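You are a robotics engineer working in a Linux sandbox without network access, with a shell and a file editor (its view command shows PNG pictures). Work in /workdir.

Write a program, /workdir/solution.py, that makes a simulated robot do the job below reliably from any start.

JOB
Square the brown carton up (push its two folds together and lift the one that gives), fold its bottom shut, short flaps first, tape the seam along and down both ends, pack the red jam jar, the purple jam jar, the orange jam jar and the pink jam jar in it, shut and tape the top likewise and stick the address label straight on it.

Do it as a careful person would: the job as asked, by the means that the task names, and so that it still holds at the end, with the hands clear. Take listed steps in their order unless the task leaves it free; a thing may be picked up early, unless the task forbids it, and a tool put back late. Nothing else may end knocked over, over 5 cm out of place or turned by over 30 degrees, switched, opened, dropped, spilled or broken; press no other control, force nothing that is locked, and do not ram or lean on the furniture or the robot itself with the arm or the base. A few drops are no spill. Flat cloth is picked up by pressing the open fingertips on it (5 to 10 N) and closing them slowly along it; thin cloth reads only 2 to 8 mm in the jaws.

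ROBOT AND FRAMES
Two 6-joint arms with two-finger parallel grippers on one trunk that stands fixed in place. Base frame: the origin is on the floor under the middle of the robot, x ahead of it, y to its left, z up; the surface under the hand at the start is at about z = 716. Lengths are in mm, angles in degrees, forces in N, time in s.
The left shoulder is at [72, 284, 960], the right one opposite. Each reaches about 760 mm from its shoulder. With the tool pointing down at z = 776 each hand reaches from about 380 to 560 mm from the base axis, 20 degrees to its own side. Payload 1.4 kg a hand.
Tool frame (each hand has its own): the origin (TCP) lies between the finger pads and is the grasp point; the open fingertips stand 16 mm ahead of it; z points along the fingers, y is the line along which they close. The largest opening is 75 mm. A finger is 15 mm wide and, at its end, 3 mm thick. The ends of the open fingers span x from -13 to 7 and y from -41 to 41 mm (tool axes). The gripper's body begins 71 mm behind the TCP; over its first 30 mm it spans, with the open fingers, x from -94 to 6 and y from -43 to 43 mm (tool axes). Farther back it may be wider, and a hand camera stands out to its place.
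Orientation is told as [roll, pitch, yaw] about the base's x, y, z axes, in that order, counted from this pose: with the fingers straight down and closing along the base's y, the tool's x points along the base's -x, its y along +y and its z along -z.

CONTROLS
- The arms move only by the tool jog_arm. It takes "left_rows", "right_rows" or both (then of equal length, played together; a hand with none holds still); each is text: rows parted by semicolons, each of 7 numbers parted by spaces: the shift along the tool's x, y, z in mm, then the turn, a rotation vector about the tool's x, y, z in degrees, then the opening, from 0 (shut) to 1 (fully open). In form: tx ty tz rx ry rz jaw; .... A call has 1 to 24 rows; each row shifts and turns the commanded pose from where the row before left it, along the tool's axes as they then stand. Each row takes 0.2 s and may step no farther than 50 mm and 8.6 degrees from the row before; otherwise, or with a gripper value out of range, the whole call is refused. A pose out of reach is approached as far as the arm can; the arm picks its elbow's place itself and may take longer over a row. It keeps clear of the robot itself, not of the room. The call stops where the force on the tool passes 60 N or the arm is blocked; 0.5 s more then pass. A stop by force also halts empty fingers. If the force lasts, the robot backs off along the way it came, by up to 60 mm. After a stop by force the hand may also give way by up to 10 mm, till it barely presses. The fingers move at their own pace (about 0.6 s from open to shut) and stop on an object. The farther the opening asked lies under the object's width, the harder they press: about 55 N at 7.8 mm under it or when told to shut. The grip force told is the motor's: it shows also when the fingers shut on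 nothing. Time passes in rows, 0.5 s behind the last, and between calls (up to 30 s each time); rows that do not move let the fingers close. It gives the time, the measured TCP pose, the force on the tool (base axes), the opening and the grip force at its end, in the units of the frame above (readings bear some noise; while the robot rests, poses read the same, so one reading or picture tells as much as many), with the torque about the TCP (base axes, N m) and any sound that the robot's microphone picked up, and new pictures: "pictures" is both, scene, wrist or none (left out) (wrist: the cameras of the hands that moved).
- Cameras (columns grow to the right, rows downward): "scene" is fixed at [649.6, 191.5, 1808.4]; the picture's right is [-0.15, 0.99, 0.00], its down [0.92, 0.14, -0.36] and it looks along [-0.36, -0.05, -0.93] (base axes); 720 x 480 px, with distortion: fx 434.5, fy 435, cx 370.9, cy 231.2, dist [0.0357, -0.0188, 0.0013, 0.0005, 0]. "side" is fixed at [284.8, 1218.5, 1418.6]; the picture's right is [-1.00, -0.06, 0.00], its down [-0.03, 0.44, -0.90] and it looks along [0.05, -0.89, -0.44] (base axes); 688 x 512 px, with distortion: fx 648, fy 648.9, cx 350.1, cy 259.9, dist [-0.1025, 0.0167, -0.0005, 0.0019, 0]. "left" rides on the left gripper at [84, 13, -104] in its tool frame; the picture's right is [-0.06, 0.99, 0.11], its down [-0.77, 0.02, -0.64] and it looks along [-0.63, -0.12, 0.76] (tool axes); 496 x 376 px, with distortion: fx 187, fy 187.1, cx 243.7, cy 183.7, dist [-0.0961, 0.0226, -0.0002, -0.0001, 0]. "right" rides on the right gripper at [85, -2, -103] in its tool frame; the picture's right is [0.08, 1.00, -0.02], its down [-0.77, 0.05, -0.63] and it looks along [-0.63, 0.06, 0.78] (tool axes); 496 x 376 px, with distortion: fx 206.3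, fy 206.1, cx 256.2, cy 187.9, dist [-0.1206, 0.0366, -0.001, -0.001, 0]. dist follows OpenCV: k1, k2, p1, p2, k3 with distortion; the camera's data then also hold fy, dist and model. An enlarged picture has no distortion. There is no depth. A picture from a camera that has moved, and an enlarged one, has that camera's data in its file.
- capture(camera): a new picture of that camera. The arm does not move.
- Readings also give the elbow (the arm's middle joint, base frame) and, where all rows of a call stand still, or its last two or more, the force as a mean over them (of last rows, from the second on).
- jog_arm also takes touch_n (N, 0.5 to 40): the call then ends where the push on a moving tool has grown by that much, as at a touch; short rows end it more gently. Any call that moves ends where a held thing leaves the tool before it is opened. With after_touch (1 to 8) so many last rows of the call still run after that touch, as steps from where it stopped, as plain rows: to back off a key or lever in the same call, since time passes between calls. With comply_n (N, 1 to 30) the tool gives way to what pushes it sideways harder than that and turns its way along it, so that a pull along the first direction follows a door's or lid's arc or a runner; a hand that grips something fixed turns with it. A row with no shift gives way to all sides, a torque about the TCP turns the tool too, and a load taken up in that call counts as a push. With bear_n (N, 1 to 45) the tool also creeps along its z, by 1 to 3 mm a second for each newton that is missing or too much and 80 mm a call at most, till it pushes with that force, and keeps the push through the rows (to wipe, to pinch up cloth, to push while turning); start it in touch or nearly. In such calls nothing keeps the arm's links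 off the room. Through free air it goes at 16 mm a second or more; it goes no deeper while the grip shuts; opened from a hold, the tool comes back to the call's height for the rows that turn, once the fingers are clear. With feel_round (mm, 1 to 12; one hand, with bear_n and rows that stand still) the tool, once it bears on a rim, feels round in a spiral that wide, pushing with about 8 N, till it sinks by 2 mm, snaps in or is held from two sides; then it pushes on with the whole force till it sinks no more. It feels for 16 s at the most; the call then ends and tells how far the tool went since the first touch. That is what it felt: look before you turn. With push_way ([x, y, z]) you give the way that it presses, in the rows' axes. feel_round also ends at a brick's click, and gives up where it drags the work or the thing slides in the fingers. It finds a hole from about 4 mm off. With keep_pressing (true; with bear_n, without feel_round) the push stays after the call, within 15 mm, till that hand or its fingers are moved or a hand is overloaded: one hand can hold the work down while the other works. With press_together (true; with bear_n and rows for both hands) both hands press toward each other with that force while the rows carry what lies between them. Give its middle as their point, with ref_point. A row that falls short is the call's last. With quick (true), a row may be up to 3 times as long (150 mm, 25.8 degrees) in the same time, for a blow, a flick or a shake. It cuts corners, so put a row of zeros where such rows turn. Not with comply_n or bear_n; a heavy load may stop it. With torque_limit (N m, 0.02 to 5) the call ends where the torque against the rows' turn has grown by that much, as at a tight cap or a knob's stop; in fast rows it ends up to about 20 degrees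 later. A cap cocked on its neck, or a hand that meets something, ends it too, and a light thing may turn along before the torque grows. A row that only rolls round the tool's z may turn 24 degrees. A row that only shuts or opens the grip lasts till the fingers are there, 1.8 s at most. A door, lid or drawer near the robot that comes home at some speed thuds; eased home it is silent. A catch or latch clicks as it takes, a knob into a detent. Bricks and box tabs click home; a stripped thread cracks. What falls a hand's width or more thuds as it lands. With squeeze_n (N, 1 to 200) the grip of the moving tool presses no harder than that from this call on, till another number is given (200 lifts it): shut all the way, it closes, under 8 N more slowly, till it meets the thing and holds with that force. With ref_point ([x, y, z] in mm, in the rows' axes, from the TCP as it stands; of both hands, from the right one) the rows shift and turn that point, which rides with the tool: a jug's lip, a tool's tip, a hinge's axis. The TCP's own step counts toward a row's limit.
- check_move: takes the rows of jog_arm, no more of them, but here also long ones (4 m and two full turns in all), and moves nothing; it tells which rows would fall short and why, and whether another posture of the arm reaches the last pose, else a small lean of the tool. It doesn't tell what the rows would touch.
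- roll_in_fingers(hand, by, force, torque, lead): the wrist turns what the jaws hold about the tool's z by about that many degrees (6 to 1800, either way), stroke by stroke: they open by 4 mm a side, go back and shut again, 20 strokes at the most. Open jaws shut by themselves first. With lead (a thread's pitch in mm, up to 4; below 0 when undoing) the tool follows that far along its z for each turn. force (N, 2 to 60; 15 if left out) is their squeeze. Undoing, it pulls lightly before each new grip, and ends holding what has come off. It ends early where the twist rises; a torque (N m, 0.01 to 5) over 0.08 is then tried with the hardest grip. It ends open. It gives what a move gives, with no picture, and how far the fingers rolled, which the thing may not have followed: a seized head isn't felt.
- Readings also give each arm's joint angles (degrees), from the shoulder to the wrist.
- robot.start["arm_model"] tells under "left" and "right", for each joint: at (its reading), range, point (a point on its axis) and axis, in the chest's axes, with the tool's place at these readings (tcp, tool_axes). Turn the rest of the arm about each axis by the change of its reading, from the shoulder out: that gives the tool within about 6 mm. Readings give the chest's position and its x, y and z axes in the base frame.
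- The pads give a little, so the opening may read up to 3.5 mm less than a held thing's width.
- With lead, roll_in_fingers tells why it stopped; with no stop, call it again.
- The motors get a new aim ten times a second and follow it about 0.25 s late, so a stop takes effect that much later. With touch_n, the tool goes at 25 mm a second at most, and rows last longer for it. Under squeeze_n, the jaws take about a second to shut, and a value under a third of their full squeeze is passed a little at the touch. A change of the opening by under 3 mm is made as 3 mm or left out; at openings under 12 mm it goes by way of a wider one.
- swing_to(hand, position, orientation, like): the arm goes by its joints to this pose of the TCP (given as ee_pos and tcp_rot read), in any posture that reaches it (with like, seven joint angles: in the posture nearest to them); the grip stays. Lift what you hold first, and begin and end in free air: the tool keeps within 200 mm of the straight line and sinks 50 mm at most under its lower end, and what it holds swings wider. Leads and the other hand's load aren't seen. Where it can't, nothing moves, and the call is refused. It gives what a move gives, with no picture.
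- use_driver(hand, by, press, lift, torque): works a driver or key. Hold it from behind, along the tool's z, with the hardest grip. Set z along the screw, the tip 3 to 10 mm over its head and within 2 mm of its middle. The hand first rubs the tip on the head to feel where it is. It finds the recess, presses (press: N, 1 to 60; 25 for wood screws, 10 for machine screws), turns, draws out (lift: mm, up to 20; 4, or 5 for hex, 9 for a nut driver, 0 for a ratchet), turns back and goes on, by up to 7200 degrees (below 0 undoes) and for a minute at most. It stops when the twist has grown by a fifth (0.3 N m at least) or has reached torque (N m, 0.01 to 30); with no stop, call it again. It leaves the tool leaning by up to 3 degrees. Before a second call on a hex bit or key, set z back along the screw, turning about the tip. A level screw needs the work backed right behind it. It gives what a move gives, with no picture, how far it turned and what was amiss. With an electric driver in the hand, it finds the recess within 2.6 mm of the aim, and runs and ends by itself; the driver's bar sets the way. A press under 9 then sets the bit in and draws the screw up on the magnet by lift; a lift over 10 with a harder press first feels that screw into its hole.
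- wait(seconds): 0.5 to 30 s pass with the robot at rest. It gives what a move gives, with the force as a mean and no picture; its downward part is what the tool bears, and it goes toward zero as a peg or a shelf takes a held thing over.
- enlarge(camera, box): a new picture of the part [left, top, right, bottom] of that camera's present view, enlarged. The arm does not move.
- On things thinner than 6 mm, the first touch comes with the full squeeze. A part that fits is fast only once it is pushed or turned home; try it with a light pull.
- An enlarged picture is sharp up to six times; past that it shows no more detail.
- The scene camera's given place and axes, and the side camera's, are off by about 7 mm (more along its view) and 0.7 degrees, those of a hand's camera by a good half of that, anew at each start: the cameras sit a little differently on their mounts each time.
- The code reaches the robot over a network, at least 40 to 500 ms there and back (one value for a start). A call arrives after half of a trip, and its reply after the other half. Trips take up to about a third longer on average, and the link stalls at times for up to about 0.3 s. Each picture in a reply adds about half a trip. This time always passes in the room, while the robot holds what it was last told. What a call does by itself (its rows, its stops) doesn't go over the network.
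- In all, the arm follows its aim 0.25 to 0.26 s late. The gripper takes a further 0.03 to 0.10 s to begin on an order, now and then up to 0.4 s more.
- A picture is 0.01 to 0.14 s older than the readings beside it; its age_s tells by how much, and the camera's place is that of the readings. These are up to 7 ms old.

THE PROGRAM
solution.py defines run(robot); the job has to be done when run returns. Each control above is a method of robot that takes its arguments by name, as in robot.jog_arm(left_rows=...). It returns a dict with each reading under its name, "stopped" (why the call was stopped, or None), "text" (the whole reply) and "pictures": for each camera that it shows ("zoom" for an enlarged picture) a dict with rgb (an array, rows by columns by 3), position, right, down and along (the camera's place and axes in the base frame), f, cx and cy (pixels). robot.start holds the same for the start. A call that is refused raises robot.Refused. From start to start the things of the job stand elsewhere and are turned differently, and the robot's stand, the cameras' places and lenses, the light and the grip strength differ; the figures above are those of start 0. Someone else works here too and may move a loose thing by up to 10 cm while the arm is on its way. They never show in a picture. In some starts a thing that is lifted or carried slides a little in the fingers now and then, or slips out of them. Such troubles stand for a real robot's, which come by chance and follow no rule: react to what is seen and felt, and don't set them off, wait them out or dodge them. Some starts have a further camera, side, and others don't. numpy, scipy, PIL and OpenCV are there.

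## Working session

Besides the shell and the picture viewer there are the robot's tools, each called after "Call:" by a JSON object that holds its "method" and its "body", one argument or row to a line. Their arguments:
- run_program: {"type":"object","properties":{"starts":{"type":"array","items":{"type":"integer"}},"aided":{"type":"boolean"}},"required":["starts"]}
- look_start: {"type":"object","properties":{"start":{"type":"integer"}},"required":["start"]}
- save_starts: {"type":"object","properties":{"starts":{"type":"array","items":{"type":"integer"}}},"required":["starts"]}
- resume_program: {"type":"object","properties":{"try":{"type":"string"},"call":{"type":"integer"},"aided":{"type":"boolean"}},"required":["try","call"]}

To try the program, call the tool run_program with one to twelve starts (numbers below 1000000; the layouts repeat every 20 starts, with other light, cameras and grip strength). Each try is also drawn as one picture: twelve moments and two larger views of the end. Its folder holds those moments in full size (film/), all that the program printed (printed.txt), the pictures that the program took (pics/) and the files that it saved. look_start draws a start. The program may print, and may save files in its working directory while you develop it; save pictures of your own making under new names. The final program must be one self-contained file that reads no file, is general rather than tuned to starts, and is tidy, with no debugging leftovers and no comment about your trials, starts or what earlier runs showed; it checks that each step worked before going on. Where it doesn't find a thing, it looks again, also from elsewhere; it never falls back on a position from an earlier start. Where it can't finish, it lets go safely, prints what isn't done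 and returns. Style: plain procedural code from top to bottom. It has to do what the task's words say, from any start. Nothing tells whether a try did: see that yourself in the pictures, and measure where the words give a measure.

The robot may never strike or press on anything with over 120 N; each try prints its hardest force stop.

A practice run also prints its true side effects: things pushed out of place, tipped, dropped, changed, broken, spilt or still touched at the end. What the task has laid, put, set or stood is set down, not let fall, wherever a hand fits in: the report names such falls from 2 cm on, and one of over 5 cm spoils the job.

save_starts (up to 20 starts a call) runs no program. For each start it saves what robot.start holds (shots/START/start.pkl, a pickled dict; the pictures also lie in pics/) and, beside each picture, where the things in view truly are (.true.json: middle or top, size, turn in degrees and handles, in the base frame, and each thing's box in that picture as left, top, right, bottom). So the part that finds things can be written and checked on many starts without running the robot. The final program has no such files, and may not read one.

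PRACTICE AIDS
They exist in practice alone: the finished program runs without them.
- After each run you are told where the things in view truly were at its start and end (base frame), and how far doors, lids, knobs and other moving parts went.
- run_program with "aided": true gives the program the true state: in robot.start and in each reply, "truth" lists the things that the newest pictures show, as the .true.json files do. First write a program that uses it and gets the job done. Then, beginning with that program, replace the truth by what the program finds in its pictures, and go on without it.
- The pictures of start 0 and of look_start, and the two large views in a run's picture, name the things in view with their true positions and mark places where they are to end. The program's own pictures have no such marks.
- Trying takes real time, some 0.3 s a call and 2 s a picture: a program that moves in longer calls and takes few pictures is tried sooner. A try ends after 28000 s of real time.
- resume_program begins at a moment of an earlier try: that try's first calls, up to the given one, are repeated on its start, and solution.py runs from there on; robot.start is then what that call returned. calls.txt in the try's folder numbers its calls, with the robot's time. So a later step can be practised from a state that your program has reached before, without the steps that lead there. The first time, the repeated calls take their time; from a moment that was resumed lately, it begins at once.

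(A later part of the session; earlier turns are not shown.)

Call:
{"method": "resume_program", "body": {
  "try": "034_start8",
  "call": 54,
  "aided": true
}}

```text
start 8: the program ran to its end; ended at 306 s after 42 calls; force stops 0; side effects: jam carton front bottom is still touched; jam gun is still touched; jam carton back bottom is still touched; picture: runs/038_start8/film.png
truly, at the start (base frame, mm): brown carton middle [490.0, 56.0, 728.0], turned -92.0 degrees; jam jar middle [404.0, -410.0, 764.0], turned 81.0 degrees; brown carton inside top [448.0, 58.0, 805.0], turned -92.0 degrees; jam jar middle [425.0, -314.0, 764.0], turned 14.0 degrees; jam jar middle [522.0, -363.0, 764.0], turned -23.0 degrees; jam jar middle [469.0, -422.0, 764.0], turned -18.0 degrees; address label middle [417.0, 453.0, 802.0], turned -76.0 degrees; hand towel middle [326.0, -770.0, 887.0], its own corners [[190.0, -1007.0, 887.0], [488.0, -983.0, 887.0], [457.0, -541.0, 887.0], [159.0, -565.0, 887.0]], 100% lying open; soap bar drawer middle [352.0, -704.0, 782.0], slid to 0.0 (shut 0.0, open 270.0); label feeder middle [442.0, 459.0, 764.0], turned -76.0 degrees; red tape gun middle [457.0, 305.0, 755.0], turned -5.0 degrees; jar tray middle [469.0, -369.0, 733.0], turned -112.0 degrees; brown carton left bottom flap middle [408.0, 84.0, 735.0], turned to 0.0 degrees (shut 90.0, open 0.0)
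truly, at the end (base frame, mm): brown carton middle [383.0, 58.0, 850.0], turned -142.0 degrees; jam jar middle [404.0, -410.0, 764.0], turned 81.0 degrees; brown carton inside top [431.0, -2.0, 893.0], turned -142.0 degrees; jam jar middle [425.0, -314.0, 764.0], turned 14.0 degrees; jam jar middle [522.0, -363.0, 764.0], turned -23.0 degrees; jam jar middle [469.0, -422.0, 764.0], turned -18.0 degrees; address label middle [417.0, 453.0, 802.0], turned -76.0 degrees; brown carton left bottom flap middle [484.0, 38.0, 895.0], turned to 89.8 degrees (shut 90.0, open 0.0); brown carton front bottom flap middle [407.0, 28.0, 899.0], turned to 90.1 degrees (shut 90.0, open 0.0); brown carton back bottom flap middle [459.0, -29.0, 900.0], turned to 88.1 degrees (shut 90.0, open 0.0); red tape gun middle [275.0, -103.0, 1071.0], turned 7.0 degrees; brown carton right bottom flap middle [382.0, -39.0, 895.0], turned to 89.8 degrees (shut 90.0, open 0.0); brown carton left wall middle [513.0, 63.0, 850.0], turned to 92.2 degrees (shut 90.0, open 0.0); brown carton back wall middle [483.0, -59.0, 850.0], turned to 87.8 degrees (shut 90.0, open 0.0); brown carton right wall middle [354.0, -64.0, 850.0], turned to 92.2 degrees (shut 90.0, open 0.0); brown carton left top flap middle [513.0, 63.0, 768.0], turned to -0.0 degrees (shut 90.0, open 0.0)
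truly, parts that move: soap bar drawer slides from 0 (shut) to 270 (open) mm: 0 at the start, 0 to 0 on the way, 0 at the end; brown carton left bottom flap turns from 90 (shut) to 0 (open) degrees: 0 at the start, 0 to 94.5 on the way, 89.8 at the end; brown carton right bottom flap turns from 90 (shut) to 0 (open) degrees: -1.2 at the start, -1.2 to 101.2 on the way, 89.8 at the end; brown carton back bottom flap turns from 90 (shut) to 0 (open) degrees: -27.4 at the start, -27.4 to 90.3 on the way, 88.1 at the end; brown carton right wall turns from 90 (shut) to 0 (open) degrees: 70.9 at the start, 70.9 to 97.7 on the way, 92.2 at the end; brown carton back wall turns from 90 (shut) to 0 (open) degrees: 109.1 at the start, 82.3 to 109.1 on the way, 87.8 at the end; brown carton front bottom flap turns from 90 (shut) to 0 (open) degrees: 0 at the start, -2.9 to 90.3 on the way, 90.1 at the end; brown carton right top flap turns from 90 (shut) to 0 (open) degrees: 0.1 at the start, 0.1 to 0.1 on the way, 0.1 at the end
[57 218s/7s] squeezed box(427,2,851) az38 t0 | bbf=-27 lbf=7 rbf=7 bw=82 lw=98 rw=98  L(448,67,947) F(-1,-1,1) g75 R(370,-77,943) F(-0,1,1) g0
[58 220s/10s] trued box(428,1,850) az37 t0 | bbf=-27 bw=82 lw=98 rw=98  L(494,96,1006) F(-1,0,-0) g75 R(320,-110,1003) F(-2,-1,2) g0
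[60 226s/16s] short box(428,-1,850) az37 t0 | bbf=-27 fbf=-3 lbf=32 rbf=40 bw=83 lw=97 rw=97  L(438,33,947) F(-3,-2,-2) g75 R(385,-44,936) F(2,3,-3) g0
[61 228s/20s] short box(433,0,850) az38 t0 | bbf=-27 fbf=-3 lbf=67 rbf=77 bw=87 lw=93 rw=93  L(431,24,909) F(-1,-3,-8) g74 R(407,-34,901) F(-1,-0,-5) g0
[64 232s/26s] one hand box(431,3,850) az39 t0 | bbf=-27 lbf=92 rbf=99 bw=88 lw=92 rw=92  L(427,28,886) F(-0,0,-6) g75 R(355,-70,1001) F(-2,-2,2) g0
   !! ARMS call 68 16 / 17 -8
[68 242s/40s] right box(431,3,850) az39 t0 | bbf=46 lbf=94 rbf=101 bw=88 lw=92 rw=92  L(426,25,885) F(1,-3,-5) g75 R(459,-31,943) F(-2,4,-3) g0
   !! ARMS call 69 0 / 28 3
[71 248s/51s] out box(430,3,850) az38 t0 | bbf=90 lbf=90 rbf=90 bw=88 lw=92 rw=92  L(361,89,958) F(0,-1,-1) g0 R(449,-18,905) F(-0,1,-7) g0
[72 253s/58s] left box(432,1,850) az38 t0 | bbf=90 fbf=90 lbf=90 rbf=90 btf=2 bw=88 lw=92 rw=92  L(411,28,897) F(0,-1,-7) g0 R(451,-21,904) F(-1,2,-9) g0
[80 272s/88s] straddle box(432,1,850) az38 t0 | bbf=88 fbf=90 lbf=90 rbf=90 bw=88 lw=92 rw=92  L(410,28,895) F(0,-2,-11) g0 R(452,29,909) F(-0,3,-14) g0
[81 274s/91s] held box(430,4,850) az38 t0 | bbf=88 fbf=90 lbf=90 rbf=90 ftf=2 bw=88 lw=92 rw=92  L(380,68,973) F(-0,1,1) g0 R(452,30,909) F(-1,3,-14) g0
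   [94] the right forearm leant on something, up to 5 N
[94] near read(-132,11,73) true(-132,9,81) beta92 roll-2 F (-0,-4,1) box (-3,-5,-0) -142.0 [90, 88] []
```

```bash
cd /workdir && ./v 4 440 'gun|edge|hold'
```

```text
(no output)
```

View /workdir/out/a.png

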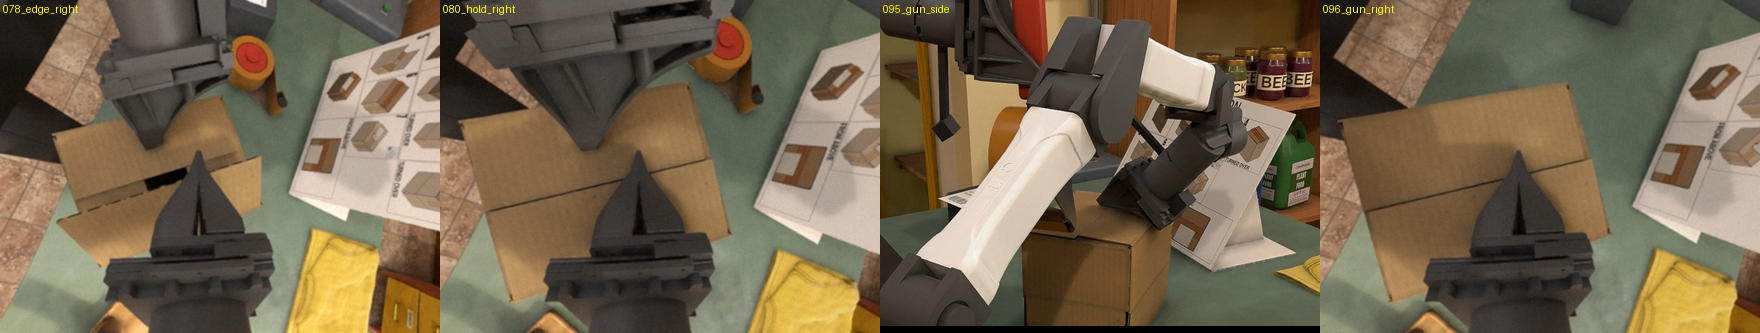

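```bash
cd /workdir && ls dev runs | head -100 && cat dev/lib.py
```

```text
dev:
aid.py
beam.py
coll.py
devlib.py
dry.py
e1.py
e10.py
e11.py
e12.py
e2.py
e3.py
e4.py
e5.py
e6.py
e7.py
e8.py
e9.py
fit1.py
fit2.py
g.py
geo.py
grid.py
gun0.py
lib.py
m.py
maps.py
mont.py
s1.py
s2.py
s3.py
s4.py
s5.py
steps.py
stiff.py
tl.py

runs:
002_start2
003_start2
004_start17
005_start17
006_start17
007_start17
008_start17
009_start11
010_start8
011_start8
012_start8
013_start8
014_start8
015_start8
016_start8
017_start8
018_start8
019_start8
020_start8
021_start8
022_start8
023_start8
024_start8
025_start8
026_start8
027_start8
028_start8
029_start8
030_start8
031_start8
032_start8
033_start8
034_start8
035_start8
036_start8
037_start8
038_start8
import math
import re
import numpy as np
import cv2
from scipy.spatial.transform import Rotation

HANDS = ("left", "right")
UP = np.array([0.0, 0.0, 1.0])
DOWN_POSE = np.diag([-1.0, 1.0, -1.0])
BASE = {"left": np.array([60.0, 300.0, 960.0]), "right": np.array([60.0, -300.0, 960.0])}
LIMITS = np.array([[-140, 140], [-88, 118], [16, 175], [-88, 88], [2, 178], [-118, 118]], float)
SPRINGS = np.array([80, 80, 80, 10, 10, 10], float)     # N m per radian of the soft joints
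S = {}          # what is known of the robot and the work


def vec(*a):
    return np.array(a, float)


def unit(v):
    v = np.asarray(v, float)
    return v / math.sqrt(v @ v)


def sin(a):
    return math.sin(math.radians(a))


def cos(a):
    return math.cos(math.radians(a))


def atan(y, x):
    return math.degrees(math.atan2(y, x))


def wrap(a, period=360.0):
    return (a + period / 2) % period - period / 2


def turn(axis, angle):
    return from_rotvec(unit(axis) * angle)


def rotvec(R):
    return np.degrees(Rotation.from_matrix(R).as_rotvec())


def from_rotvec(v):
    return cv2.Rodrigues(np.radians(v))[0]


def axes(z, x=None, y=None):
    """Tool axes with the fingers along z and the tool's x (or y) nearest to the given way."""
    z = unit(z)
    if x is None:
        x = np.cross(y, z)
    x = unit(x - z * np.dot(x, z))
    return np.column_stack([x, np.cross(z, x), z])


def joints(hand, p, R):
    """Joint angles for a tool pose, and the smallest margin (degrees) to their limits."""
    w = p - 166.3 * R[:, 2] - 44.0 * R[:, 0] - BASE[hand]
    q1 = atan(w[1], w[0])
    A = turn(UP, -q1) @ R
    z = A[:, 2]
    pitch = atan(-z[0], -z[2])
    side = -math.degrees(math.asin(np.clip(z[1], -1, 1)))
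    B = (turn((0, 1, 0), pitch) @ turn((-1, 0, 0), side) @ DOWN_POSE).T @ A
    r = math.hypot(w[0], w[1]) - 20 + 74 * sin(pitch)
    h = w[2] + 74 * cos(pitch)
    d = math.hypot(r, h)
    bend = math.degrees(math.acos(np.clip((d * d - 264 ** 2 - 252.24 ** 2) / (2 * 264 * 252.24), -1, 1)))
    q2 = atan(r, h) - atan(252.24 * sin(bend), 264 + 252.24 * cos(bend))
    q3 = bend + 13.76
    q = vec(q1, q2, q3, 180 + pitch - q2 - q3, 90 + side, atan(B[1, 0], B[0, 0]))
    margin = min((q - LIMITS[:, 0]).min(), (LIMITS[:, 1] - q).min())
    return q, margin - max(0.0, d - 516)


def forward(hand, q):
    pitch = q[1] + q[2] + q[3] - 180
    fore = q[1] + q[2] - 13.76
    r = 20 + 264 * sin(q[1]) + 252.24 * sin(fore) - 74 * sin(pitch)
    h = 264 * cos(q[1]) + 252.24 * cos(fore) - 74 * cos(pitch)
    R = turn(UP, q[0]) @ turn((0, 1, 0), pitch) @ turn((-1, 0, 0), q[4] - 90) @ DOWN_POSE @ turn(UP, q[5])
    return BASE[hand] + vec(r * cos(q[0]), r * sin(q[0]), h) + 166.3 * R[:, 2] + 44 * R[:, 0], R


HAND_BALLS = np.array([(0, 0, 4, 10), (-10, 0, -20, 18), (-16, 0, -46, 23), (-48, 0, -44, 22), (-78, 0, -56, 22),
                       (-12, 26, -75, 19), (-12, -26, -75, 19), (-76, 26, -75, 19), (-76, -26, -75, 19),
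                       (-44, 0, -105, 32), (-44, 0, -140, 31), (-44, 0, -172, 31),
                       (25, 0, -118, 10), (55, 0, -118, 10), (91, 0, -116, 20)], float)


def balls(hand, p, R):
    """Balls (x, y, z, radius) that cover the hand, wrist and forearm at a tool pose."""
    q = joints(hand, p, R)[0]
    A = turn(UP, q[0]) @ turn((0, 1, 0), q[1] + q[2] + q[3] - 180)
    w = p - 166.3 * R[:, 2] - 44.0 * R[:, 0]
    elbow = BASE[hand] + turn(UP, q[0]) @ vec(20 + 264 * sin(q[1]), 0, 264 * cos(q[1]))
    knuckle = w + 74 * A[:, 2]
    arm = [(*(w + 62 * A[:, 0]), 36), (*(w + 45 * A[:, 0] + 50 * A[:, 2]), 32), (*knuckle, 40)]
    arm += [(*(knuckle + t * (elbow - knuckle)), 36) for t in (0.25, 0.5, 0.75, 1.0)]
    return np.vstack([np.column_stack([p + HAND_BALLS[:, :3] @ R.T, HAND_BALLS[:, 3]]), arm])


def box_gap(spheres, middle, A, half):
    """The least distance from the balls to a box."""
    d = np.abs((spheres[:, :3] - middle) @ A) - half
    return float((np.linalg.norm(np.maximum(d, 0), axis=1) + np.minimum(d.max(axis=1), 0) - spheres[:, 3]).min())


def beam_gap(spheres):
    return box_gap(spheres, vec(30, 0, 862), np.eye(3), vec(140, 410, 32))


def jacobian(hand, q, at):
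    """Metres per radian that a point of the tool moves with each joint."""
    p, R = forward(hand, q)
    near = [forward(hand, q + 0.01 * e) for e in np.eye(6)]
    return np.array([p2 + R2 @ at - p - R @ at for p2, R2 in near]).T / 1000 / math.radians(0.01)


def pushing(hand, p, R, push, at=(0.0, 0.0, 16.0)):
    """The pose to ask for so that the soft arm stands at (p, R) while a point of the tool pushes with a force."""
    q = joints(hand, p, R)[0]
    return forward(hand, q + np.degrees(jacobian(hand, q, vec(*at)).T @ push / SPRINGS))


def felt(hand, at=(0.0, 0.0, 16.0)):
    """The force with which a point of the tool pushes, from how far the joints give."""
    q = joints(hand, *pose(hand))[0]
    give = np.radians(joints(hand, *S["aim"][hand][:2])[0] - q)
    return np.linalg.lstsq(jacobian(hand, q, vec(*at)).T / SPRINGS[:, None], give, rcond=None)[0]


def pose(hand):
    r = S["reading"]
    return vec(*r[hand + "_ee_pos"]), Rotation.from_euler("xyz", r[hand + "_tcp_rot"], degrees=True).as_matrix() @ DOWN_POSE


def force(hand):
    return vec(*S["reading"][hand + "_ft_force"])


def gap(hand):
    return S["reading"][hand + "_finger_gap"]


def play(robot, tracks, **options):
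    """Sends poses (one a row and hand) in calls of 24 rows. Tells why it stopped, or None."""
    n = max(len(t) for t in tracks.values())
    calls = -(-n // 24)
    size = -(-n // calls)
    for first in range(0, n, size):
        rows, sent = {}, {}
        for hand, track in tracks.items():
            p, R, _ = S["aim"][hand]
            sent[hand] = [S["aim"][hand]]
            text = []
            for i in range(first, min(n, first + size)):
                goal, G, jaw = track[min(i, len(track) - 1)]
                step = np.round(np.r_[R.T @ (goal - p), rotvec(R.T @ G)], 3)
                p, R = p + R @ step[:3], R @ from_rotvec(step[3:])
                sent[hand].append((p, R, jaw))
                text.append(" ".join("%.3f" % v for v in (*step, jaw)))
            rows[hand + "_rows"] = ";".join(text)
        S["reading"] = reply = robot.jog_arm(**rows, **options)
        short = {h: reply[k] for h in HANDS for k in reply if k.startswith(h + " hand out of reach")}
        stop = reply["stopped"] or " ".join(short.values()) or None
        found = re.search(r"row (\d+)", stop or "")
        for hand, poses in sent.items():
            row = min(max(int(found.group(1)), 1), len(poses) - 1) if found else len(poses) - 1
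            (a, A, _), (b, B, jaw) = poses[row - 1], poses[row]
            length = max(np.linalg.norm(b - a), 1e-3)
            part = 1.0
            if reply["stopped"]:
                part = float(np.dot(pose(hand)[0] - a, b - a)) / length ** 2
            elif hand in short:
                missing = re.search(r"short by ([\d.]+)", short[hand])
                part = max(0.0, 1 - float(missing.group(1)) / length) if missing else 0.0
            S["aim"][hand] = (a + part * (b - a), A @ from_rotvec(np.clip(part, 0, 1) * rotvec(A.T @ B)), jaw)
            if stop and "measured one" in stop:
                S["aim"][hand] = (*pose(hand), jaw)
        after_call(reply)  #DEV
        if stop:
            return stop
    return None


def move(robot, left=None, right=None, step=25.0, degrees=8.0, **options):
    """Moves the hands together through waypoints (position, axes, opening); None keeps a part."""
    ways = {h: w if isinstance(w, list) else [w] for h, w in zip(HANDS, (left, right)) if w is not None}
    tracks = {h: [] for h in ways}
    last = {h: S["aim"][h] for h in ways}
    for i in range(max(len(w) for w in ways.values())):
        goals = {}
        for h, w in ways.items():
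            way = (*w[min(i, len(w) - 1)], None, None)
            goals[h] = tuple(old if new is None else new for old, new in zip(last[h], way))
        n = max(1, *(math.ceil(max(np.linalg.norm(g[0] - last[h][0]) / step,
                                   np.linalg.norm(rotvec(last[h][1].T @ g[1])) / degrees) - 1e-6) for h, g in goals.items()))
        for h, (p, R, jaw) in goals.items():
            a, A, _ = last[h]
            spin = rotvec(A.T @ R)
            tracks[h] += [(a + (p - a) * k / n, A @ from_rotvec(spin * k / n), jaw) for k in range(1, n + 1)]
        last = goals
    check_tracks(tracks)  #DEV
    return play(robot, tracks, **options)


def swing(robot, left=None, right=None, step=45.0, **options):
    """Takes the hands through free air to a pose each, evenly in their joints and never sinking under both ends."""
    goals = {h: tuple(o if n is None else n for o, n in zip(S["aim"][h], (*g, None, None)))
             for h, g in zip(HANDS, (left, right)) if g is not None}
    ends = {h: (joints(h, *S["aim"][h][:2])[0], joints(h, *g[:2])[0]) for h, g in goals.items()}
    for n in range(2, 200):
        tracks, fine = {}, True
        for h, (a, b) in ends.items():
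            track = [S["aim"][h]]
            for k in range(1, n + 1):
                p, R = forward(h, a + (b - a) * k / n) if k < n else goals[h][:2]
                p = vec(p[0], p[1], max(p[2], min(track[0][0][2], goals[h][0][2])))
                fine &= np.linalg.norm(p - track[-1][0]) <= step and np.linalg.norm(rotvec(track[-1][1].T @ R)) <= 8.4
                track.append((p, R, goals[h][2]))
            tracks[h] = track[1:]
        if fine:
            break
    check_tracks(tracks)  #DEV
    return play(robot, tracks, **options)


def grip(robot, left=None, right=None, **options):
    tracks = {h: [(*S["aim"][h][:2], j)] for h, j in zip(HANDS, (left, right)) if j is not None}
    return play(robot, tracks, **options)


def project(cam, points):
    """Pixels of base-frame points in a picture."""
    d = np.atleast_2d(points) - cam["position"]
    x, y = d @ cam["right"] / (d @ cam["along"]), d @ cam["down"] / (d @ cam["along"])
    if "dist" in cam:
        k1, k2, p1, p2, k3 = cam["dist"]
        r = x * x + y * y
        g = 1 + r * (k1 + r * (k2 + r * k3))
        x, y = x * g + 2 * p1 * x * y + p2 * (r + 2 * x * x), y * g + p1 * (r + 2 * y * y) + 2 * p2 * x * y
    return np.column_stack([cam["cx"] + cam["f"] * x, cam["cy"] + cam.get("fy", cam["f"]) * y])
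```

```bash
cd /workdir && cat dev/steps.py dev/aid.py dev/e11.py dev/devlib.py; cat mk v
```

```text
def tip(hand, point, R, jaw=None, push=None, at=(0, 0, 16)):
    """A waypoint that puts a point of the hand at a place, pushing with a force. The tool leans off R if the reach needs it."""
    at = vec(*at)

    def lack(A):
        q, margin = joints(hand, point - A @ at, A)
        return np.sum(np.maximum(np.maximum(LIMITS[:, 0] + SPARE - q, q - LIMITS[:, 1] + 5), 0) ** 2) + min(margin, 0) ** 2

    for _ in range(40):
        now = lack(R)
        if now < 0.5:
            break
        R = turn([now - lack(turn(e, 0.1) @ R) for e in np.eye(3)], 1.5) @ R
    p = point - R @ at
    return (p, R, jaw) if push is None else (*pushing(hand, p, R, push, at), jaw)


SPARE = vec(5, 5, 25, 5, 5, 5)


def lean(way, angle, x):
    return axes(unit(way) * sin(angle) - UP * cos(angle), x=x)


PARK = {"left": (vec(330, 380, 980), lean(vec(1, 0, 0), 15, vec(-1, 0, 0))), "right": (vec(330, -380, 980), lean(vec(1, 0, 0), 15, vec(-1, 0, 0)))}


def stand_up(robot):
    c, B = true_box('bottom')
    at, G = vec(-101.75, -22, 104), axes(vec(0, sin(60), -cos(60)), x=vec(0, -1, 0))
    p, R = c + B @ at, B @ G
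    swing(robot, right=(p - R[:, 2] * 110 - B[:, 0] * 60, R, 0.9))
    move(robot, right=[(p - R[:, 2] * 90,), (p,)], step=15)
    grip(robot, right=0)
    bshow('pinched')
    goal, E = vec(446, -38, S['table'] + 124), turn(UP, 16)
    spin = rotvec(E @ B.T)
    way = []
    for k in np.linspace(0, 1, 15):
        A = from_rotvec(spin * k) @ B
        m = c + (goal - c) * k
        m[2] = S['table'] + np.interp(k, [0, 0.7, 1], [4, 4, 14]) + np.abs(A[2]) @ vec(104, 79, 125)
        way.append((m + A @ at, A @ G))
    move(robot, right=way, step=15)
    bshow('turned')
    p, R = goal + E @ at, E @ G
    move(robot, right=(p + UP * 3,), step=8)
    bshow('down')
    grip(robot, right=0.6)
    move(robot, right=tip('right', p - R[:, 2] * 50 + UP * 20, R), step=15)
    bshow('free')


def flap_point(hinge, out, angle, radius):
    return hinge + (UP * cos(angle) - out * sin(angle)) * radius + facing(out, angle) * 3 + UP * 4


def facing(out, angle):
    return out * cos(angle) + UP * sin(angle)


def sweep(first, last):
    return np.linspace(first, last, 2 + int(abs(last - first) / 8))


def opposed(left, right, squeeze):
    """Waypoints for two fingers (point, axes, opening, downward force, place on the hand) that squeeze along one line."""
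    line = unit((right[0] - left[0]) * (1, 1, 0)) * squeeze
    return [tip(h, point, R, jaw, s * line - UP * down, *at) for h, s, (point, R, jaw, down, *at) in zip(HANDS, (1, -1), (left, right))]


def both(robot, pairs, **options):
    return move(robot, left=[p[0] for p in pairs], right=[p[1] for p in pairs], **options)


def sink(robot, hand, height, most):
    """Presses the fingertips down to a height, with no more than so many newtons. Gives the force that it took."""
    for _ in range(4):
        p, R = pose(hand)
        point, down = p + 16 * R[:, 2], -felt(hand)[2]
        if point[2] < height + 3 or down > most - 2:
            break
        move(robot, **{hand: tip(hand, vec(*point[:2], max(height, point[2] - 12)), R, push=-UP * min(down + 1, most - 4))})
    return -felt(hand)[2]


def true_up(robot, c, B, skew):
    a, b, _ = B.T
    across = b * sin(skew) + a * cos(skew)
    RL, RR = lean(-b, 28, b), lean(turn(UP, 22) @ a, 45, -b)
    outer = (0, 40 * np.sign(RL[:, 1] @ a), 16)
    far, near = c + a * 104 + across * 35 + UP * 100, c - a * 104 - across * 40 + UP * 100
    at = lambda out, up=0: opposed((far + a * out + UP * up, RL, 1.0, 0, outer), (near - a * out + UP * up, RR, 0.0, 0), 0)
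    swing(robot, *at(35, 55))
    both(robot, [at(35), at(-32)], step=12)
    bshow('squeezed')
    both(robot, [at(25), at(35, 55)], step=12)
    bshow('trued')


def fold_short(robot, end, c, B):
    a, b, _ = B.T
    RL, RR = lean(-b, 28, b), lean(turn(UP, 22) @ a, 45, -b)
    outer = (0, 40 * np.sign(RL[:, 1] @ a), 16)
    far, near = c + B @ vec(101.75, 20, 44.4), c + B @ vec(-101.75, -12, 44.4)

    def at(k, f, out=0, up=0):
        lead = min(k * 1.25, 98)
        return opposed((flap_point(far, a, k, 62) + a * out + UP * up, RL, 1.0, f * sin(k), outer),
                       (flap_point(near, -a, lead, 58) - a * out + UP * up, RR, 0.0, f * sin(lead)), f * cos(k))
    swing(robot, *at(0, 0, 40, 50))
    both(robot, [at(0, 0, 40)] + [at(k, min(k / 8, 4)) for k in sweep(0, 40)], step=12)
    bshow('short', end)
    both(robot, [at(k, min(k / 8, 4)) for k in sweep(40, 96)], step=12)
    bshow('short', end)
    sink(robot, 'right', c[2] + 42, 12)
    sink(robot, 'left', c[2] + 44, 18)
    move(robot, right=[at(90, 0, 20, 40)[1], at(90, 0, 60, 110)[1]])
    sink(robot, 'left', c[2] + 38, 22)
    bshow('one hand', end)
    assert truth('brown carton right %s flap' % end)['now'] > 75


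def fold_long(robot, end, c, B, flare):
    a, b, _ = B.T
    p, R = pose('left')
    hold = p + 16 * R[:, 2]
    down = -felt('left')[2]
    RL, RR = lean(-b, 38, -a), lean(turn(UP, -25) @ b, 38, -a)
    left = lambda k, f, off=0: (flap_point(c + B @ vec(0, 76.75, 48.2), b, k, 54) + off, RL, 0.0, f * sin(k))
    right = lambda k, f, off=0: (flap_point(c + B @ vec(0, -76.75, 48.2), -b, k, 56) + off, RR, 0.0, f * sin(k))
    swing(robot, right=tip('right', *right(flare, 0, -b * 35 + UP * 55)[:3]))
    move(robot, right=tip('right', *right(flare, 0, -b * 30)[:3]))
    ks = [(k, np.clip((k - flare) / 6, 0, 5)) for k in sweep(flare, 45)]
    both(robot, [opposed((hold, R, 1.0, down), right(k, f), f * cos(k)) for k, f in ks], step=12)
    bshow('right', end)
    assert truth('brown carton back %s flap' % end)['now'] > 30
    out = [(c + B @ vec(0, 35, 100), R, 1.0, 0), (c + B @ vec(0, 70, 165), R, 1.0, 0), left(0, 0, b * 35 + UP * 60), left(0, 0, b * 30)]
    both(robot, [opposed(o, right(k, 7), 0) for o, k in zip(out, (50, 60, 78, 88))], step=15)
    robot.capture(camera='scene'); bshow('out', end)
    both(robot, [opposed(left(k, min(k / 5, 7)), right(88, 9), min(k / 5, 5) * cos(k)) for k in sweep(0, 92)], step=12)
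    bshow('left', end)
    w = turn(UP, 78) @ a
    RH = lean(w, 48, w)
    span = lambda k, f, off=0: tip('right', flap_point(c + B @ vec(30, -76.75, 48.2), -b, k, 76) + off, RH, 0.0, -f * facing(-b, k), (-10, 0, 7))
    move(robot, *opposed(left(92, 11), right(90, 7), 0))
    robot.wait(seconds=6)
    move(robot, right=[tip('right', *right(k, 0, UP * (90 - k) / 3)[:3]) for k in (75, 60, 45)], step=12)
    swing(robot, right=span(48, 0, UP * 12))
    robot.capture(camera='scene')
    c, B = true_box(end)
    snap(robot, 'edge', 'right')
    move(robot, right=[span(k, (k - 45) / 8) for k in sweep(50, 90)] + [span(90, 16)], step=12)
    snap(robot, 'hold', 'right')
    bshow('straddle', end)
    move(robot, left=tip('left', *left(90, 0, UP * 70 + b * 60)[:3]))
    bshow('held', end)
    assert truth('brown carton front %s flap' % end)['now'] > 75


ROLLER = vec(141.5, -50.5, 0)


def true_gun():
    t = truth('red tape gun')
    return vec(*t['centre']) - UP * 5, turn(UP, t['yaw'])


def turn_gun(robot, spot, yaw):
    g, G = vec(457, 305, 750), turn(UP, -5)
    at, A = vec(-66, -17, -2), axes(vec(sin(10), 0, -cos(10)), x=vec(-1, 0, 0))
    swing(robot, left=(g + G @ at + UP * 80, G @ A, 0.7))
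    move(robot, left=(g + G @ at,), step=15)
    grip(robot, left=0)
    E = turn(UP, yaw)
    p = vec(*spot, g[2]) + E @ at
    move(robot, left=[(g + G @ at + UP * 30,), (p + UP * 30, E @ A), (p,)], step=12, degrees=6)
    grip(robot, left=0.7)
    move(robot, left=(p + UP * 80,))


def take_gun(robot):
    robot.capture(camera='left')
    g, G = true_gun()
    at, A = vec(-44, -17, -3), axes(vec(sin(8), 0, -cos(8)), x=vec(1, 0, 0))
    swing(robot, left=(g + G @ at + UP * 80, G @ A, 0.7))
    move(robot, left=(g + G @ at,), step=15)
    grip(robot, left=0)
    S['roller'], S['Rg'] = A.T @ (ROLLER - at), A
    move(robot, left=(g + G @ at + UP * 240,), step=20)


def gun_at(roller, t, beta, push=(0, 0, 0)):
    gx, gy = -UP * sin(beta) - t * cos(beta), UP * cos(beta) - t * sin(beta)
    R = np.column_stack([gx, gy, np.cross(gx, gy)]) @ S['Rg']
    return pushing('left', *pushing('left', roller - R @ S['roller'], R, UP * 4, (60, 0, 0)), vec(*push), S['roller'])


def true_box(end):
    """Box frame from truth: columns a (long, away from the robot), b, n (towards the given end)."""
    P,Q=[],[]
    w=[t['now'] if 'back' not in t['name'] else 180-t['now'] for t in DEV['truth'] if t['name'].endswith('wall')]
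    if w: DEV['w']=w[0]
    w=DEV.get('w',90); d=vec(cos(w),0,sin(w))
    side={'front':-76.75*d,'back':76.75*d,'right':vec(101.75,0,0),'left':vec(-101.75,0,0)}
    for t in DEV['truth']:
        w=t['name'].split()
        if w[0]!='brown' or w[-1]=='inside': continue
        if len(w)==2: P.append(side['front']); Q.append(t['centre'])
        elif w[-1]=='wall': P.append(side[w[2]]); Q.append(t['centre'])
        elif w[-1]=='flap':
            P.append(side[w[2]]+vec(0,(48.2 if w[2] in('front','back') else 44.4)*(1 if w[3]=='top' else -1),0)); Q.append(t['pivot'])
    P,Q=np.array(P,float),np.array(Q,float)
    A=Rotation.align_vectors(Q-Q.mean(0),P-P.mean(0))[0].as_matrix()
    c=Q.mean(0)-A@P.mean(0); n=A[:,1]*(1 if end=='top' else -1); a=A[:,0]*np.sign(A[0,0]+A[1,0])
    return c,np.column_stack([a,np.cross(n,a),n])

def bshow(tag,end='bottom'):
    try:
        c,B=true_box(end); tag+=' box%s az%.0f t%.0f'%(fm(c),atan(B[1,0],B[0,0]),math.degrees(math.acos(min(1,abs(B[2,2])))))
    except Exception as e: pass
    show(tag)

def true_roller():
    t=truth('red tape gun')
    if not t: return None
    G=pose('left')[1]@S['Rg'].T; c=vec(*t['centre'])
    G=Rotation.align_vectors([unit(c-t['handles'][0]),G[:,2]],[unit(vec(94,16.3,0)),UP],weights=[50,1])[0].as_matrix()
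    return c+G@ROLLER,G

def rshow(tag,c,B):
    r=true_roller(); p,R=pose('left')
    s='read%s'%fm(B.T@(p+R@S['roller']-c))
    if r: s+=' true%s beta%.0f roll%.0f'%(fm(B.T@(r[0]-c)),atan(-r[1][2,0],-r[1][:,0]@B[:,0]),math.degrees(math.asin(r[1][2,2])))
    t=truth('brown carton')
    print('[%d]'%DEV['n'],tag,s,'F',fm(B.T@felt('left',S['roller'])),'box',t and fm(B.T@(vec(*t['centre'])-c)-vec(0,77,0)),t and t['yaw'],[round(t['now']) for t in DEV['truth'] if t['name'].endswith('flap') and ('front' in t['name'] or 'back' in t['name'])],[t for t in DEV['truth'] if 'tape' in t['name'] and 'gun' not in t['name']])
def run(robot):
    robot=begin(robot,('034_start8',54))
    robot.capture(camera='scene')
    c,B=true_box('bottom')
    true_up(robot,c,B,DEV['w'])
    c,B=true_box('bottom')
    fold_short(robot,'bottom',c,B)
    robot.capture(camera='scene')
    c,B=true_box('bottom')
    fold_long(robot,'bottom',c,B,-27)
    c,B=true_box('bottom')
    turn_gun(robot,(362,275),-70)
    take_gun(robot)
    swing(robot,left=gun_at(c+B@vec(-60,170,90),B[:,0],80),step=25)
    move(robot,left=[gun_at(c+B@vec(-110,60,90),B[:,0],88),gun_at(c+B@vec(-135,0,75),B[:,0],88)],step=15)
    rshow('near',c,B)
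    snap(robot,'gun','side',c+UP*120,300)
    snap(robot,'gun','right')

import pickle, os, json, time
from PIL import Image
DEV = {"n": 0, "t0": time.time(), "T": {}}
np.set_printoptions(precision=1, suppress=True, linewidth=200)


class Counting:
    def __init__(self, robot):
        self._r = robot
        self.start = robot.start
        self.Refused = robot.Refused

    def __getattr__(self, name):
        f = getattr(self._r, name)

        def g(**k):
            save_state()
            r = f(**k)
            DEV["n"] += 1
            if "truth" in r:
                DEV["truth"] = r["truth"]
                with open("truth.jsonl", "a") as fh:
                    fh.write(json.dumps({"n": DEV["n"], "truth": r["truth"], "r": {a: b for a, b in r.items() if a.startswith(("left_", "right_", "clock"))}}) + "\n")
            for line in r["text"].split("\n"):
                if name in ("jog_arm", "wait") and not line.startswith(("left_", "right_", "clock", "chest", "left joints", "right joints", "stops so")):
                    print("   [%d] %s" % (DEV["n"], line[:130]))
            return r
        return g


def save_state():
    os.makedirs("state", exist_ok=True)
    pickle.dump(S, open("state/%d.pkl" % DEV["n"], "wb"))


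def after_call(reply):
    reply.pop("pictures", None)
    save_state()


def begin(robot, resume=None):
    robot = Counting(robot)
    if resume:
        S.update(pickle.load(open("/workdir/runs/%s/state/%d.pkl" % resume, "rb")))
        DEV["n"] = resume[1]
    else:
        S["reading"] = {k: v for k, v in robot.start.items() if k != "pictures"}
        S["aim"] = {h: (*pose(h), 1.0) for h in HANDS}
        S["cams"] = {c: {k: v for k, v in p.items() if k != "rgb"} for c, p in robot.start["pictures"].items()}
    DEV["truth"] = robot.start.get("truth", [])
    return robot


def check_tracks(tracks):
    for h, t in tracks.items():
        m = [joints(h, p, R) for p, R, _ in t]
        i = int(np.argmin([x[1] for x in m]))
        if m[i][1] < 0:
            print("   !! LIMIT call", DEV["n"] + 1, h, i, "/", len(t), t[i][0], m[i][0], round(m[i][1], 1))
        g = [beam_gap(balls(h, p, R)) for p, R, _ in t]
        if min(g) < 8:
            print("   !! BEAM call", DEV["n"] + 1, h, int(np.argmin(g)), "/", len(t), round(min(g)))
    n = max(len(t) for t in tracks.values())
    g = []
    for i in range(n):
        a, b = [balls(h, *(tracks[h][min(i, len(tracks[h]) - 1)] if h in tracks else S["aim"][h])[:2]) for h in HANDS]
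        g.append((np.linalg.norm(a[:, None, :3] - b[None, :, :3], axis=2) - a[:, None, 3] - b[None, :, 3]).min())
    if min(g) < 8:
        print("   !! ARMS call", DEV["n"] + 1, int(np.argmin(g)), "/", n, round(min(g)))


def truth(name):
    for t in DEV["truth"]:
        if t["name"] == name:
            return t


def show(tag=""):
    ang = " ".join("%s=%.0f" % ("".join(w[0] for w in t["name"].split()[2:]), t["now"]) for t in sorted(DEV["truth"], key=lambda t: t["name"].split()[::-1]) if t["name"].startswith("brown") and "now" in t and abs(t["now"]) > 2)
    c = truth("brown carton")
    print("[%d %.0fs/%.0fs] %s |" % (DEV["n"], S["reading"]["clock"], time.time() - DEV["t0"], tag), ang, "" if not c or " box(" in tag else "C%s y%d t%d" % ([int(v) for v in c["centre"]], c["yaw"], c["tilt"]),
          *["%s%s F%s g%.0f" % (h[0].upper(), fm(pose(h)[0] + 16 * pose(h)[1][:, 2]), fm(felt(h)), gap(h)) for h in HANDS], flush=True)


def snap(robot, tag, cam="side", at=None, size=250):
    if at is None:
        p = robot.capture(camera=cam)["pictures"][cam]
    else:
        c = S["cams"][cam]
        u, v = project(c, at)[0]
        w = size * c["f"] / np.dot(at - c["position"], c["along"])
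        W, H = (720, 480) if cam == "scene" else (688, 512)
        p = robot.enlarge(camera=cam, box=[int(max(0, u - w)), int(max(0, v - w * H / W)), int(min(W, u + w)), int(min(H, v + w * H / W))])["pictures"]["zoom"]
    os.makedirs("my", exist_ok=True)
    name = "my/%03d_%s_%s" % (DEV["n"], tag, cam)
    Image.fromarray(p["rgb"]).save(name + ".png")
    pickle.dump({k: v for k, v in p.items() if k != "rgb"}, open(name + ".pkl", "wb"))
    return p


def fm(v, d=0):
    return "(" + ",".join("%.*f" % (d, x + 0.0) for x in v) + ")"

#!/bin/bash
cd /workdir; cat dev/lib.py dev/devlib.py "$@" > solution.py; python3 -m py_compile solution.py
#!/bin/bash
# v cols width [pattern] : montage of newest run's own pictures
cd /workdir; rm -f out/a.png; r=${RUN:-$(ls -d runs/* | tail -1)}; python3 dev/m.py out/a.png $1 $2 $(ls $r/my/*.png | grep -E "${3:-.}")
```

```bash
cd /workdir && ls runs/038_start8 runs/038_start8/my runs/038_start8/film; tail -30 runs/038_start8/printed.txt; cat shots/8/pics/000_scene.true.json | python3 -c "
import json,sys
d=json.load(sys.stdin)
for t in (d if isinstance(d,list) else d.get('things',d)): print(t)
"
```

```text
runs/038_start8:
calls.txt
film
film.png
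my
pics
printed.txt
solution.py
state
truth.jsonl

runs/038_start8/film:
00_210s.png
01_212s.png
02_226s.png
03_233s.png
04_245s.png
05_249s.png
06_249s.png
07_263s.png
08_267s.png
09_283s.png
10_302s.png
11_306s.png

runs/038_start8/my:
078_edge_right.pkl
078_edge_right.png
080_hold_right.pkl
080_hold_right.png
095_gun_side.pkl
095_gun_side.png
096_gun_right.pkl
096_gun_right.png
[57 218s/7s] squeezed box(427,2,851) az38 t0 | bbf=-27 lbf=7 rbf=7 bw=82 lw=98 rw=98  L(448,67,947) F(-1,-1,1) g75 R(370,-77,943) F(-0,1,1) g0
[58 220s/10s] trued box(428,1,850) az37 t0 | bbf=-27 bw=82 lw=98 rw=98  L(494,96,1006) F(-1,0,-0) g75 R(320,-110,1003) F(-2,-1,2) g0
[60 226s/16s] short box(428,-1,850) az37 t0 | bbf=-27 fbf=-3 lbf=32 rbf=40 bw=83 lw=97 rw=97  L(438,33,947) F(-3,-2,-2) g75 R(385,-44,936) F(2,3,-3) g0
[61 228s/20s] short box(433,0,850) az38 t0 | bbf=-27 fbf=-3 lbf=67 rbf=77 bw=87 lw=93 rw=93  L(431,24,909) F(-1,-3,-8) g74 R(407,-34,901) F(-1,-0,-5) g0
[64 232s/26s] one hand box(431,3,850) az39 t0 | bbf=-27 lbf=92 rbf=99 bw=88 lw=92 rw=92  L(427,28,886) F(-0,0,-6) g75 R(355,-70,1001) F(-2,-2,2) g0
   !! ARMS call 68 16 / 17 -8
[68 242s/40s] right box(431,3,850) az39 t0 | bbf=46 lbf=94 rbf=101 bw=88 lw=92 rw=92  L(426,25,885) F(1,-3,-5) g75 R(459,-31,943) F(-2,4,-3) g0
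   !! ARMS call 69 0 / 28 3
[71 248s/51s] out box(430,3,850) az38 t0 | bbf=90 lbf=90 rbf=90 bw=88 lw=92 rw=92  L(361,89,958) F(0,-1,-1) g0 R(449,-18,905) F(-0,1,-7) g0
[72 253s/58s] left box(432,1,850) az38 t0 | bbf=90 fbf=90 lbf=90 rbf=90 btf=2 bw=88 lw=92 rw=92  L(411,28,897) F(0,-1,-7) g0 R(451,-21,904) F(-1,2,-9) g0
[80 272s/88s] straddle box(432,1,850) az38 t0 | bbf=88 fbf=90 lbf=90 rbf=90 bw=88 lw=92 rw=92  L(410,28,895) F(0,-2,-11) g0 R(452,29,909) F(-0,3,-14) g0
[81 274s/91s] held box(430,4,850) az38 t0 | bbf=88 fbf=90 lbf=90 rbf=90 ftf=2 bw=88 lw=92 rw=92  L(380,68,973) F(-0,1,1) g0 R(452,30,909) F(-1,3,-14) g0
   [94] the right forearm leant on something, up to 5 N
[94] near read(-132,11,73) true(-132,9,81) beta92 roll-2 F (-0,-4,1) box (-3,-5,-0) -142.0 [90, 88] []
{'name': 'brown carton', 'centre': [490.0, 56.0, 728.0], 'size': [200.0, 96.0, 4.0], 'yaw': -92.0, 'tilt': 0, 'foot_top_z': [726.0, 730.0]}
{'name': 'jam jar', 'centre': [404.0, -410.0, 764.0], 'size': [50.0, 50.0, 65.0], 'yaw': 81.0, 'tilt': 0, 'foot_top_z': [732.0, 797.0], 'box': [537, 292, 570, 321]}
{'name': 'brown carton inside', 'top': [448.0, 58.0, 805.0], 'size': [188.0, 138.0], 'yaw': -92.0}
{'name': 'jam jar', 'centre': [425.0, -314.0, 764.0], 'size': [50.0, 50.0, 65.0], 'yaw': 14.0, 'tilt': 0, 'foot_top_z': [732.0, 797.0], 'box': [492, 273, 523, 302]}
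{'name': 'jam jar', 'centre': [522.0, -363.0, 764.0], 'size': [50.0, 50.0, 65.0], 'yaw': -23.0, 'tilt': 0, 'foot_top_z': [732.0, 797.0], 'box': [521, 233, 553, 263]}
{'name': 'jam jar', 'centre': [469.0, -422.0, 764.0], 'size': [50.0, 50.0, 65.0], 'yaw': -18.0, 'tilt': 0, 'foot_top_z': [732.0, 797.0], 'box': [546, 262, 580, 292]}
{'name': 'address label', 'centre': [417.0, 453.0, 802.0], 'size': [76.0, 114.0, 0.0], 'yaw': -76.0, 'tilt': 0, 'foot_top_z': [801.0, 802.0], 'box': [124, 190, 161, 244]}
{'name': 'hand towel', 'centre': [326.0, -770.0, 887.0], 'corners': [[457.0, -541.0, 887.0], [159.0, -565.0, 887.0], [190.0, -1007.0, 887.0], [488.0, -983.0, 887.0]], 'top_z': 887.0, 'own_corners': [[190.0, -1007.0, 887.0], [488.0, -983.0, 887.0], [457.0, -541.0, 887.0], [159.0, -565.0, 887.0]], 'lies_open': 1.0, 'box': [645, 280, 741, 454]}
{'name': 'soap bar drawer', 'centre': [352.0, -704.0, 782.0], 'handles': [[346.0, -540.0, 798.0]], 'moves': 'slides', 'axis': [-0.04, 1.0, 0.0], 'now': 0.0, 'shut_open': [0.0, 270.0], 'box': [618, 270, 643, 412]}
{'name': 'label feeder', 'centre': [442.0, 459.0, 764.0], 'size': [120.0, 118.0, 75.0], 'yaw': -76.0, 'tilt': 0, 'foot_top_z': [726.0, 801.0], 'box': [112, 178, 183, 238]}
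{'name': 'red tape gun', 'centre': [457.0, 305.0, 755.0], 'size': [307.0, 125.0, 58.0], 'yaw': -5.0, 'tilt': 0, 'foot_top_z': [726.0, 784.0], 'handles': [[362.0, 297.0, 755.0]], 'box': [194, 156, 272, 290]}
{'name': 'jar tray', 'centre': [469.0, -369.0, 733.0], 'size': [184.0, 184.0, 12.0], 'yaw': -112.0, 'tilt': 0, 'foot_top_z': [726.0, 739.0], 'box': [475, 220, 590, 334]}
{'name': 'brown carton left bottom flap', 'centre': [408.0, 84.0, 735.0], 'handles': [[378.0, 61.0, 736.0]], 'moves': 'turns', 'axis': [-0.03, -1.0, 0.03], 'pivot': [446.0, 83.0, 735.0], 'now': 0.0, 'shut_open': [90.0, 0.0], 'box': [280, 239, 354, 287]}
```

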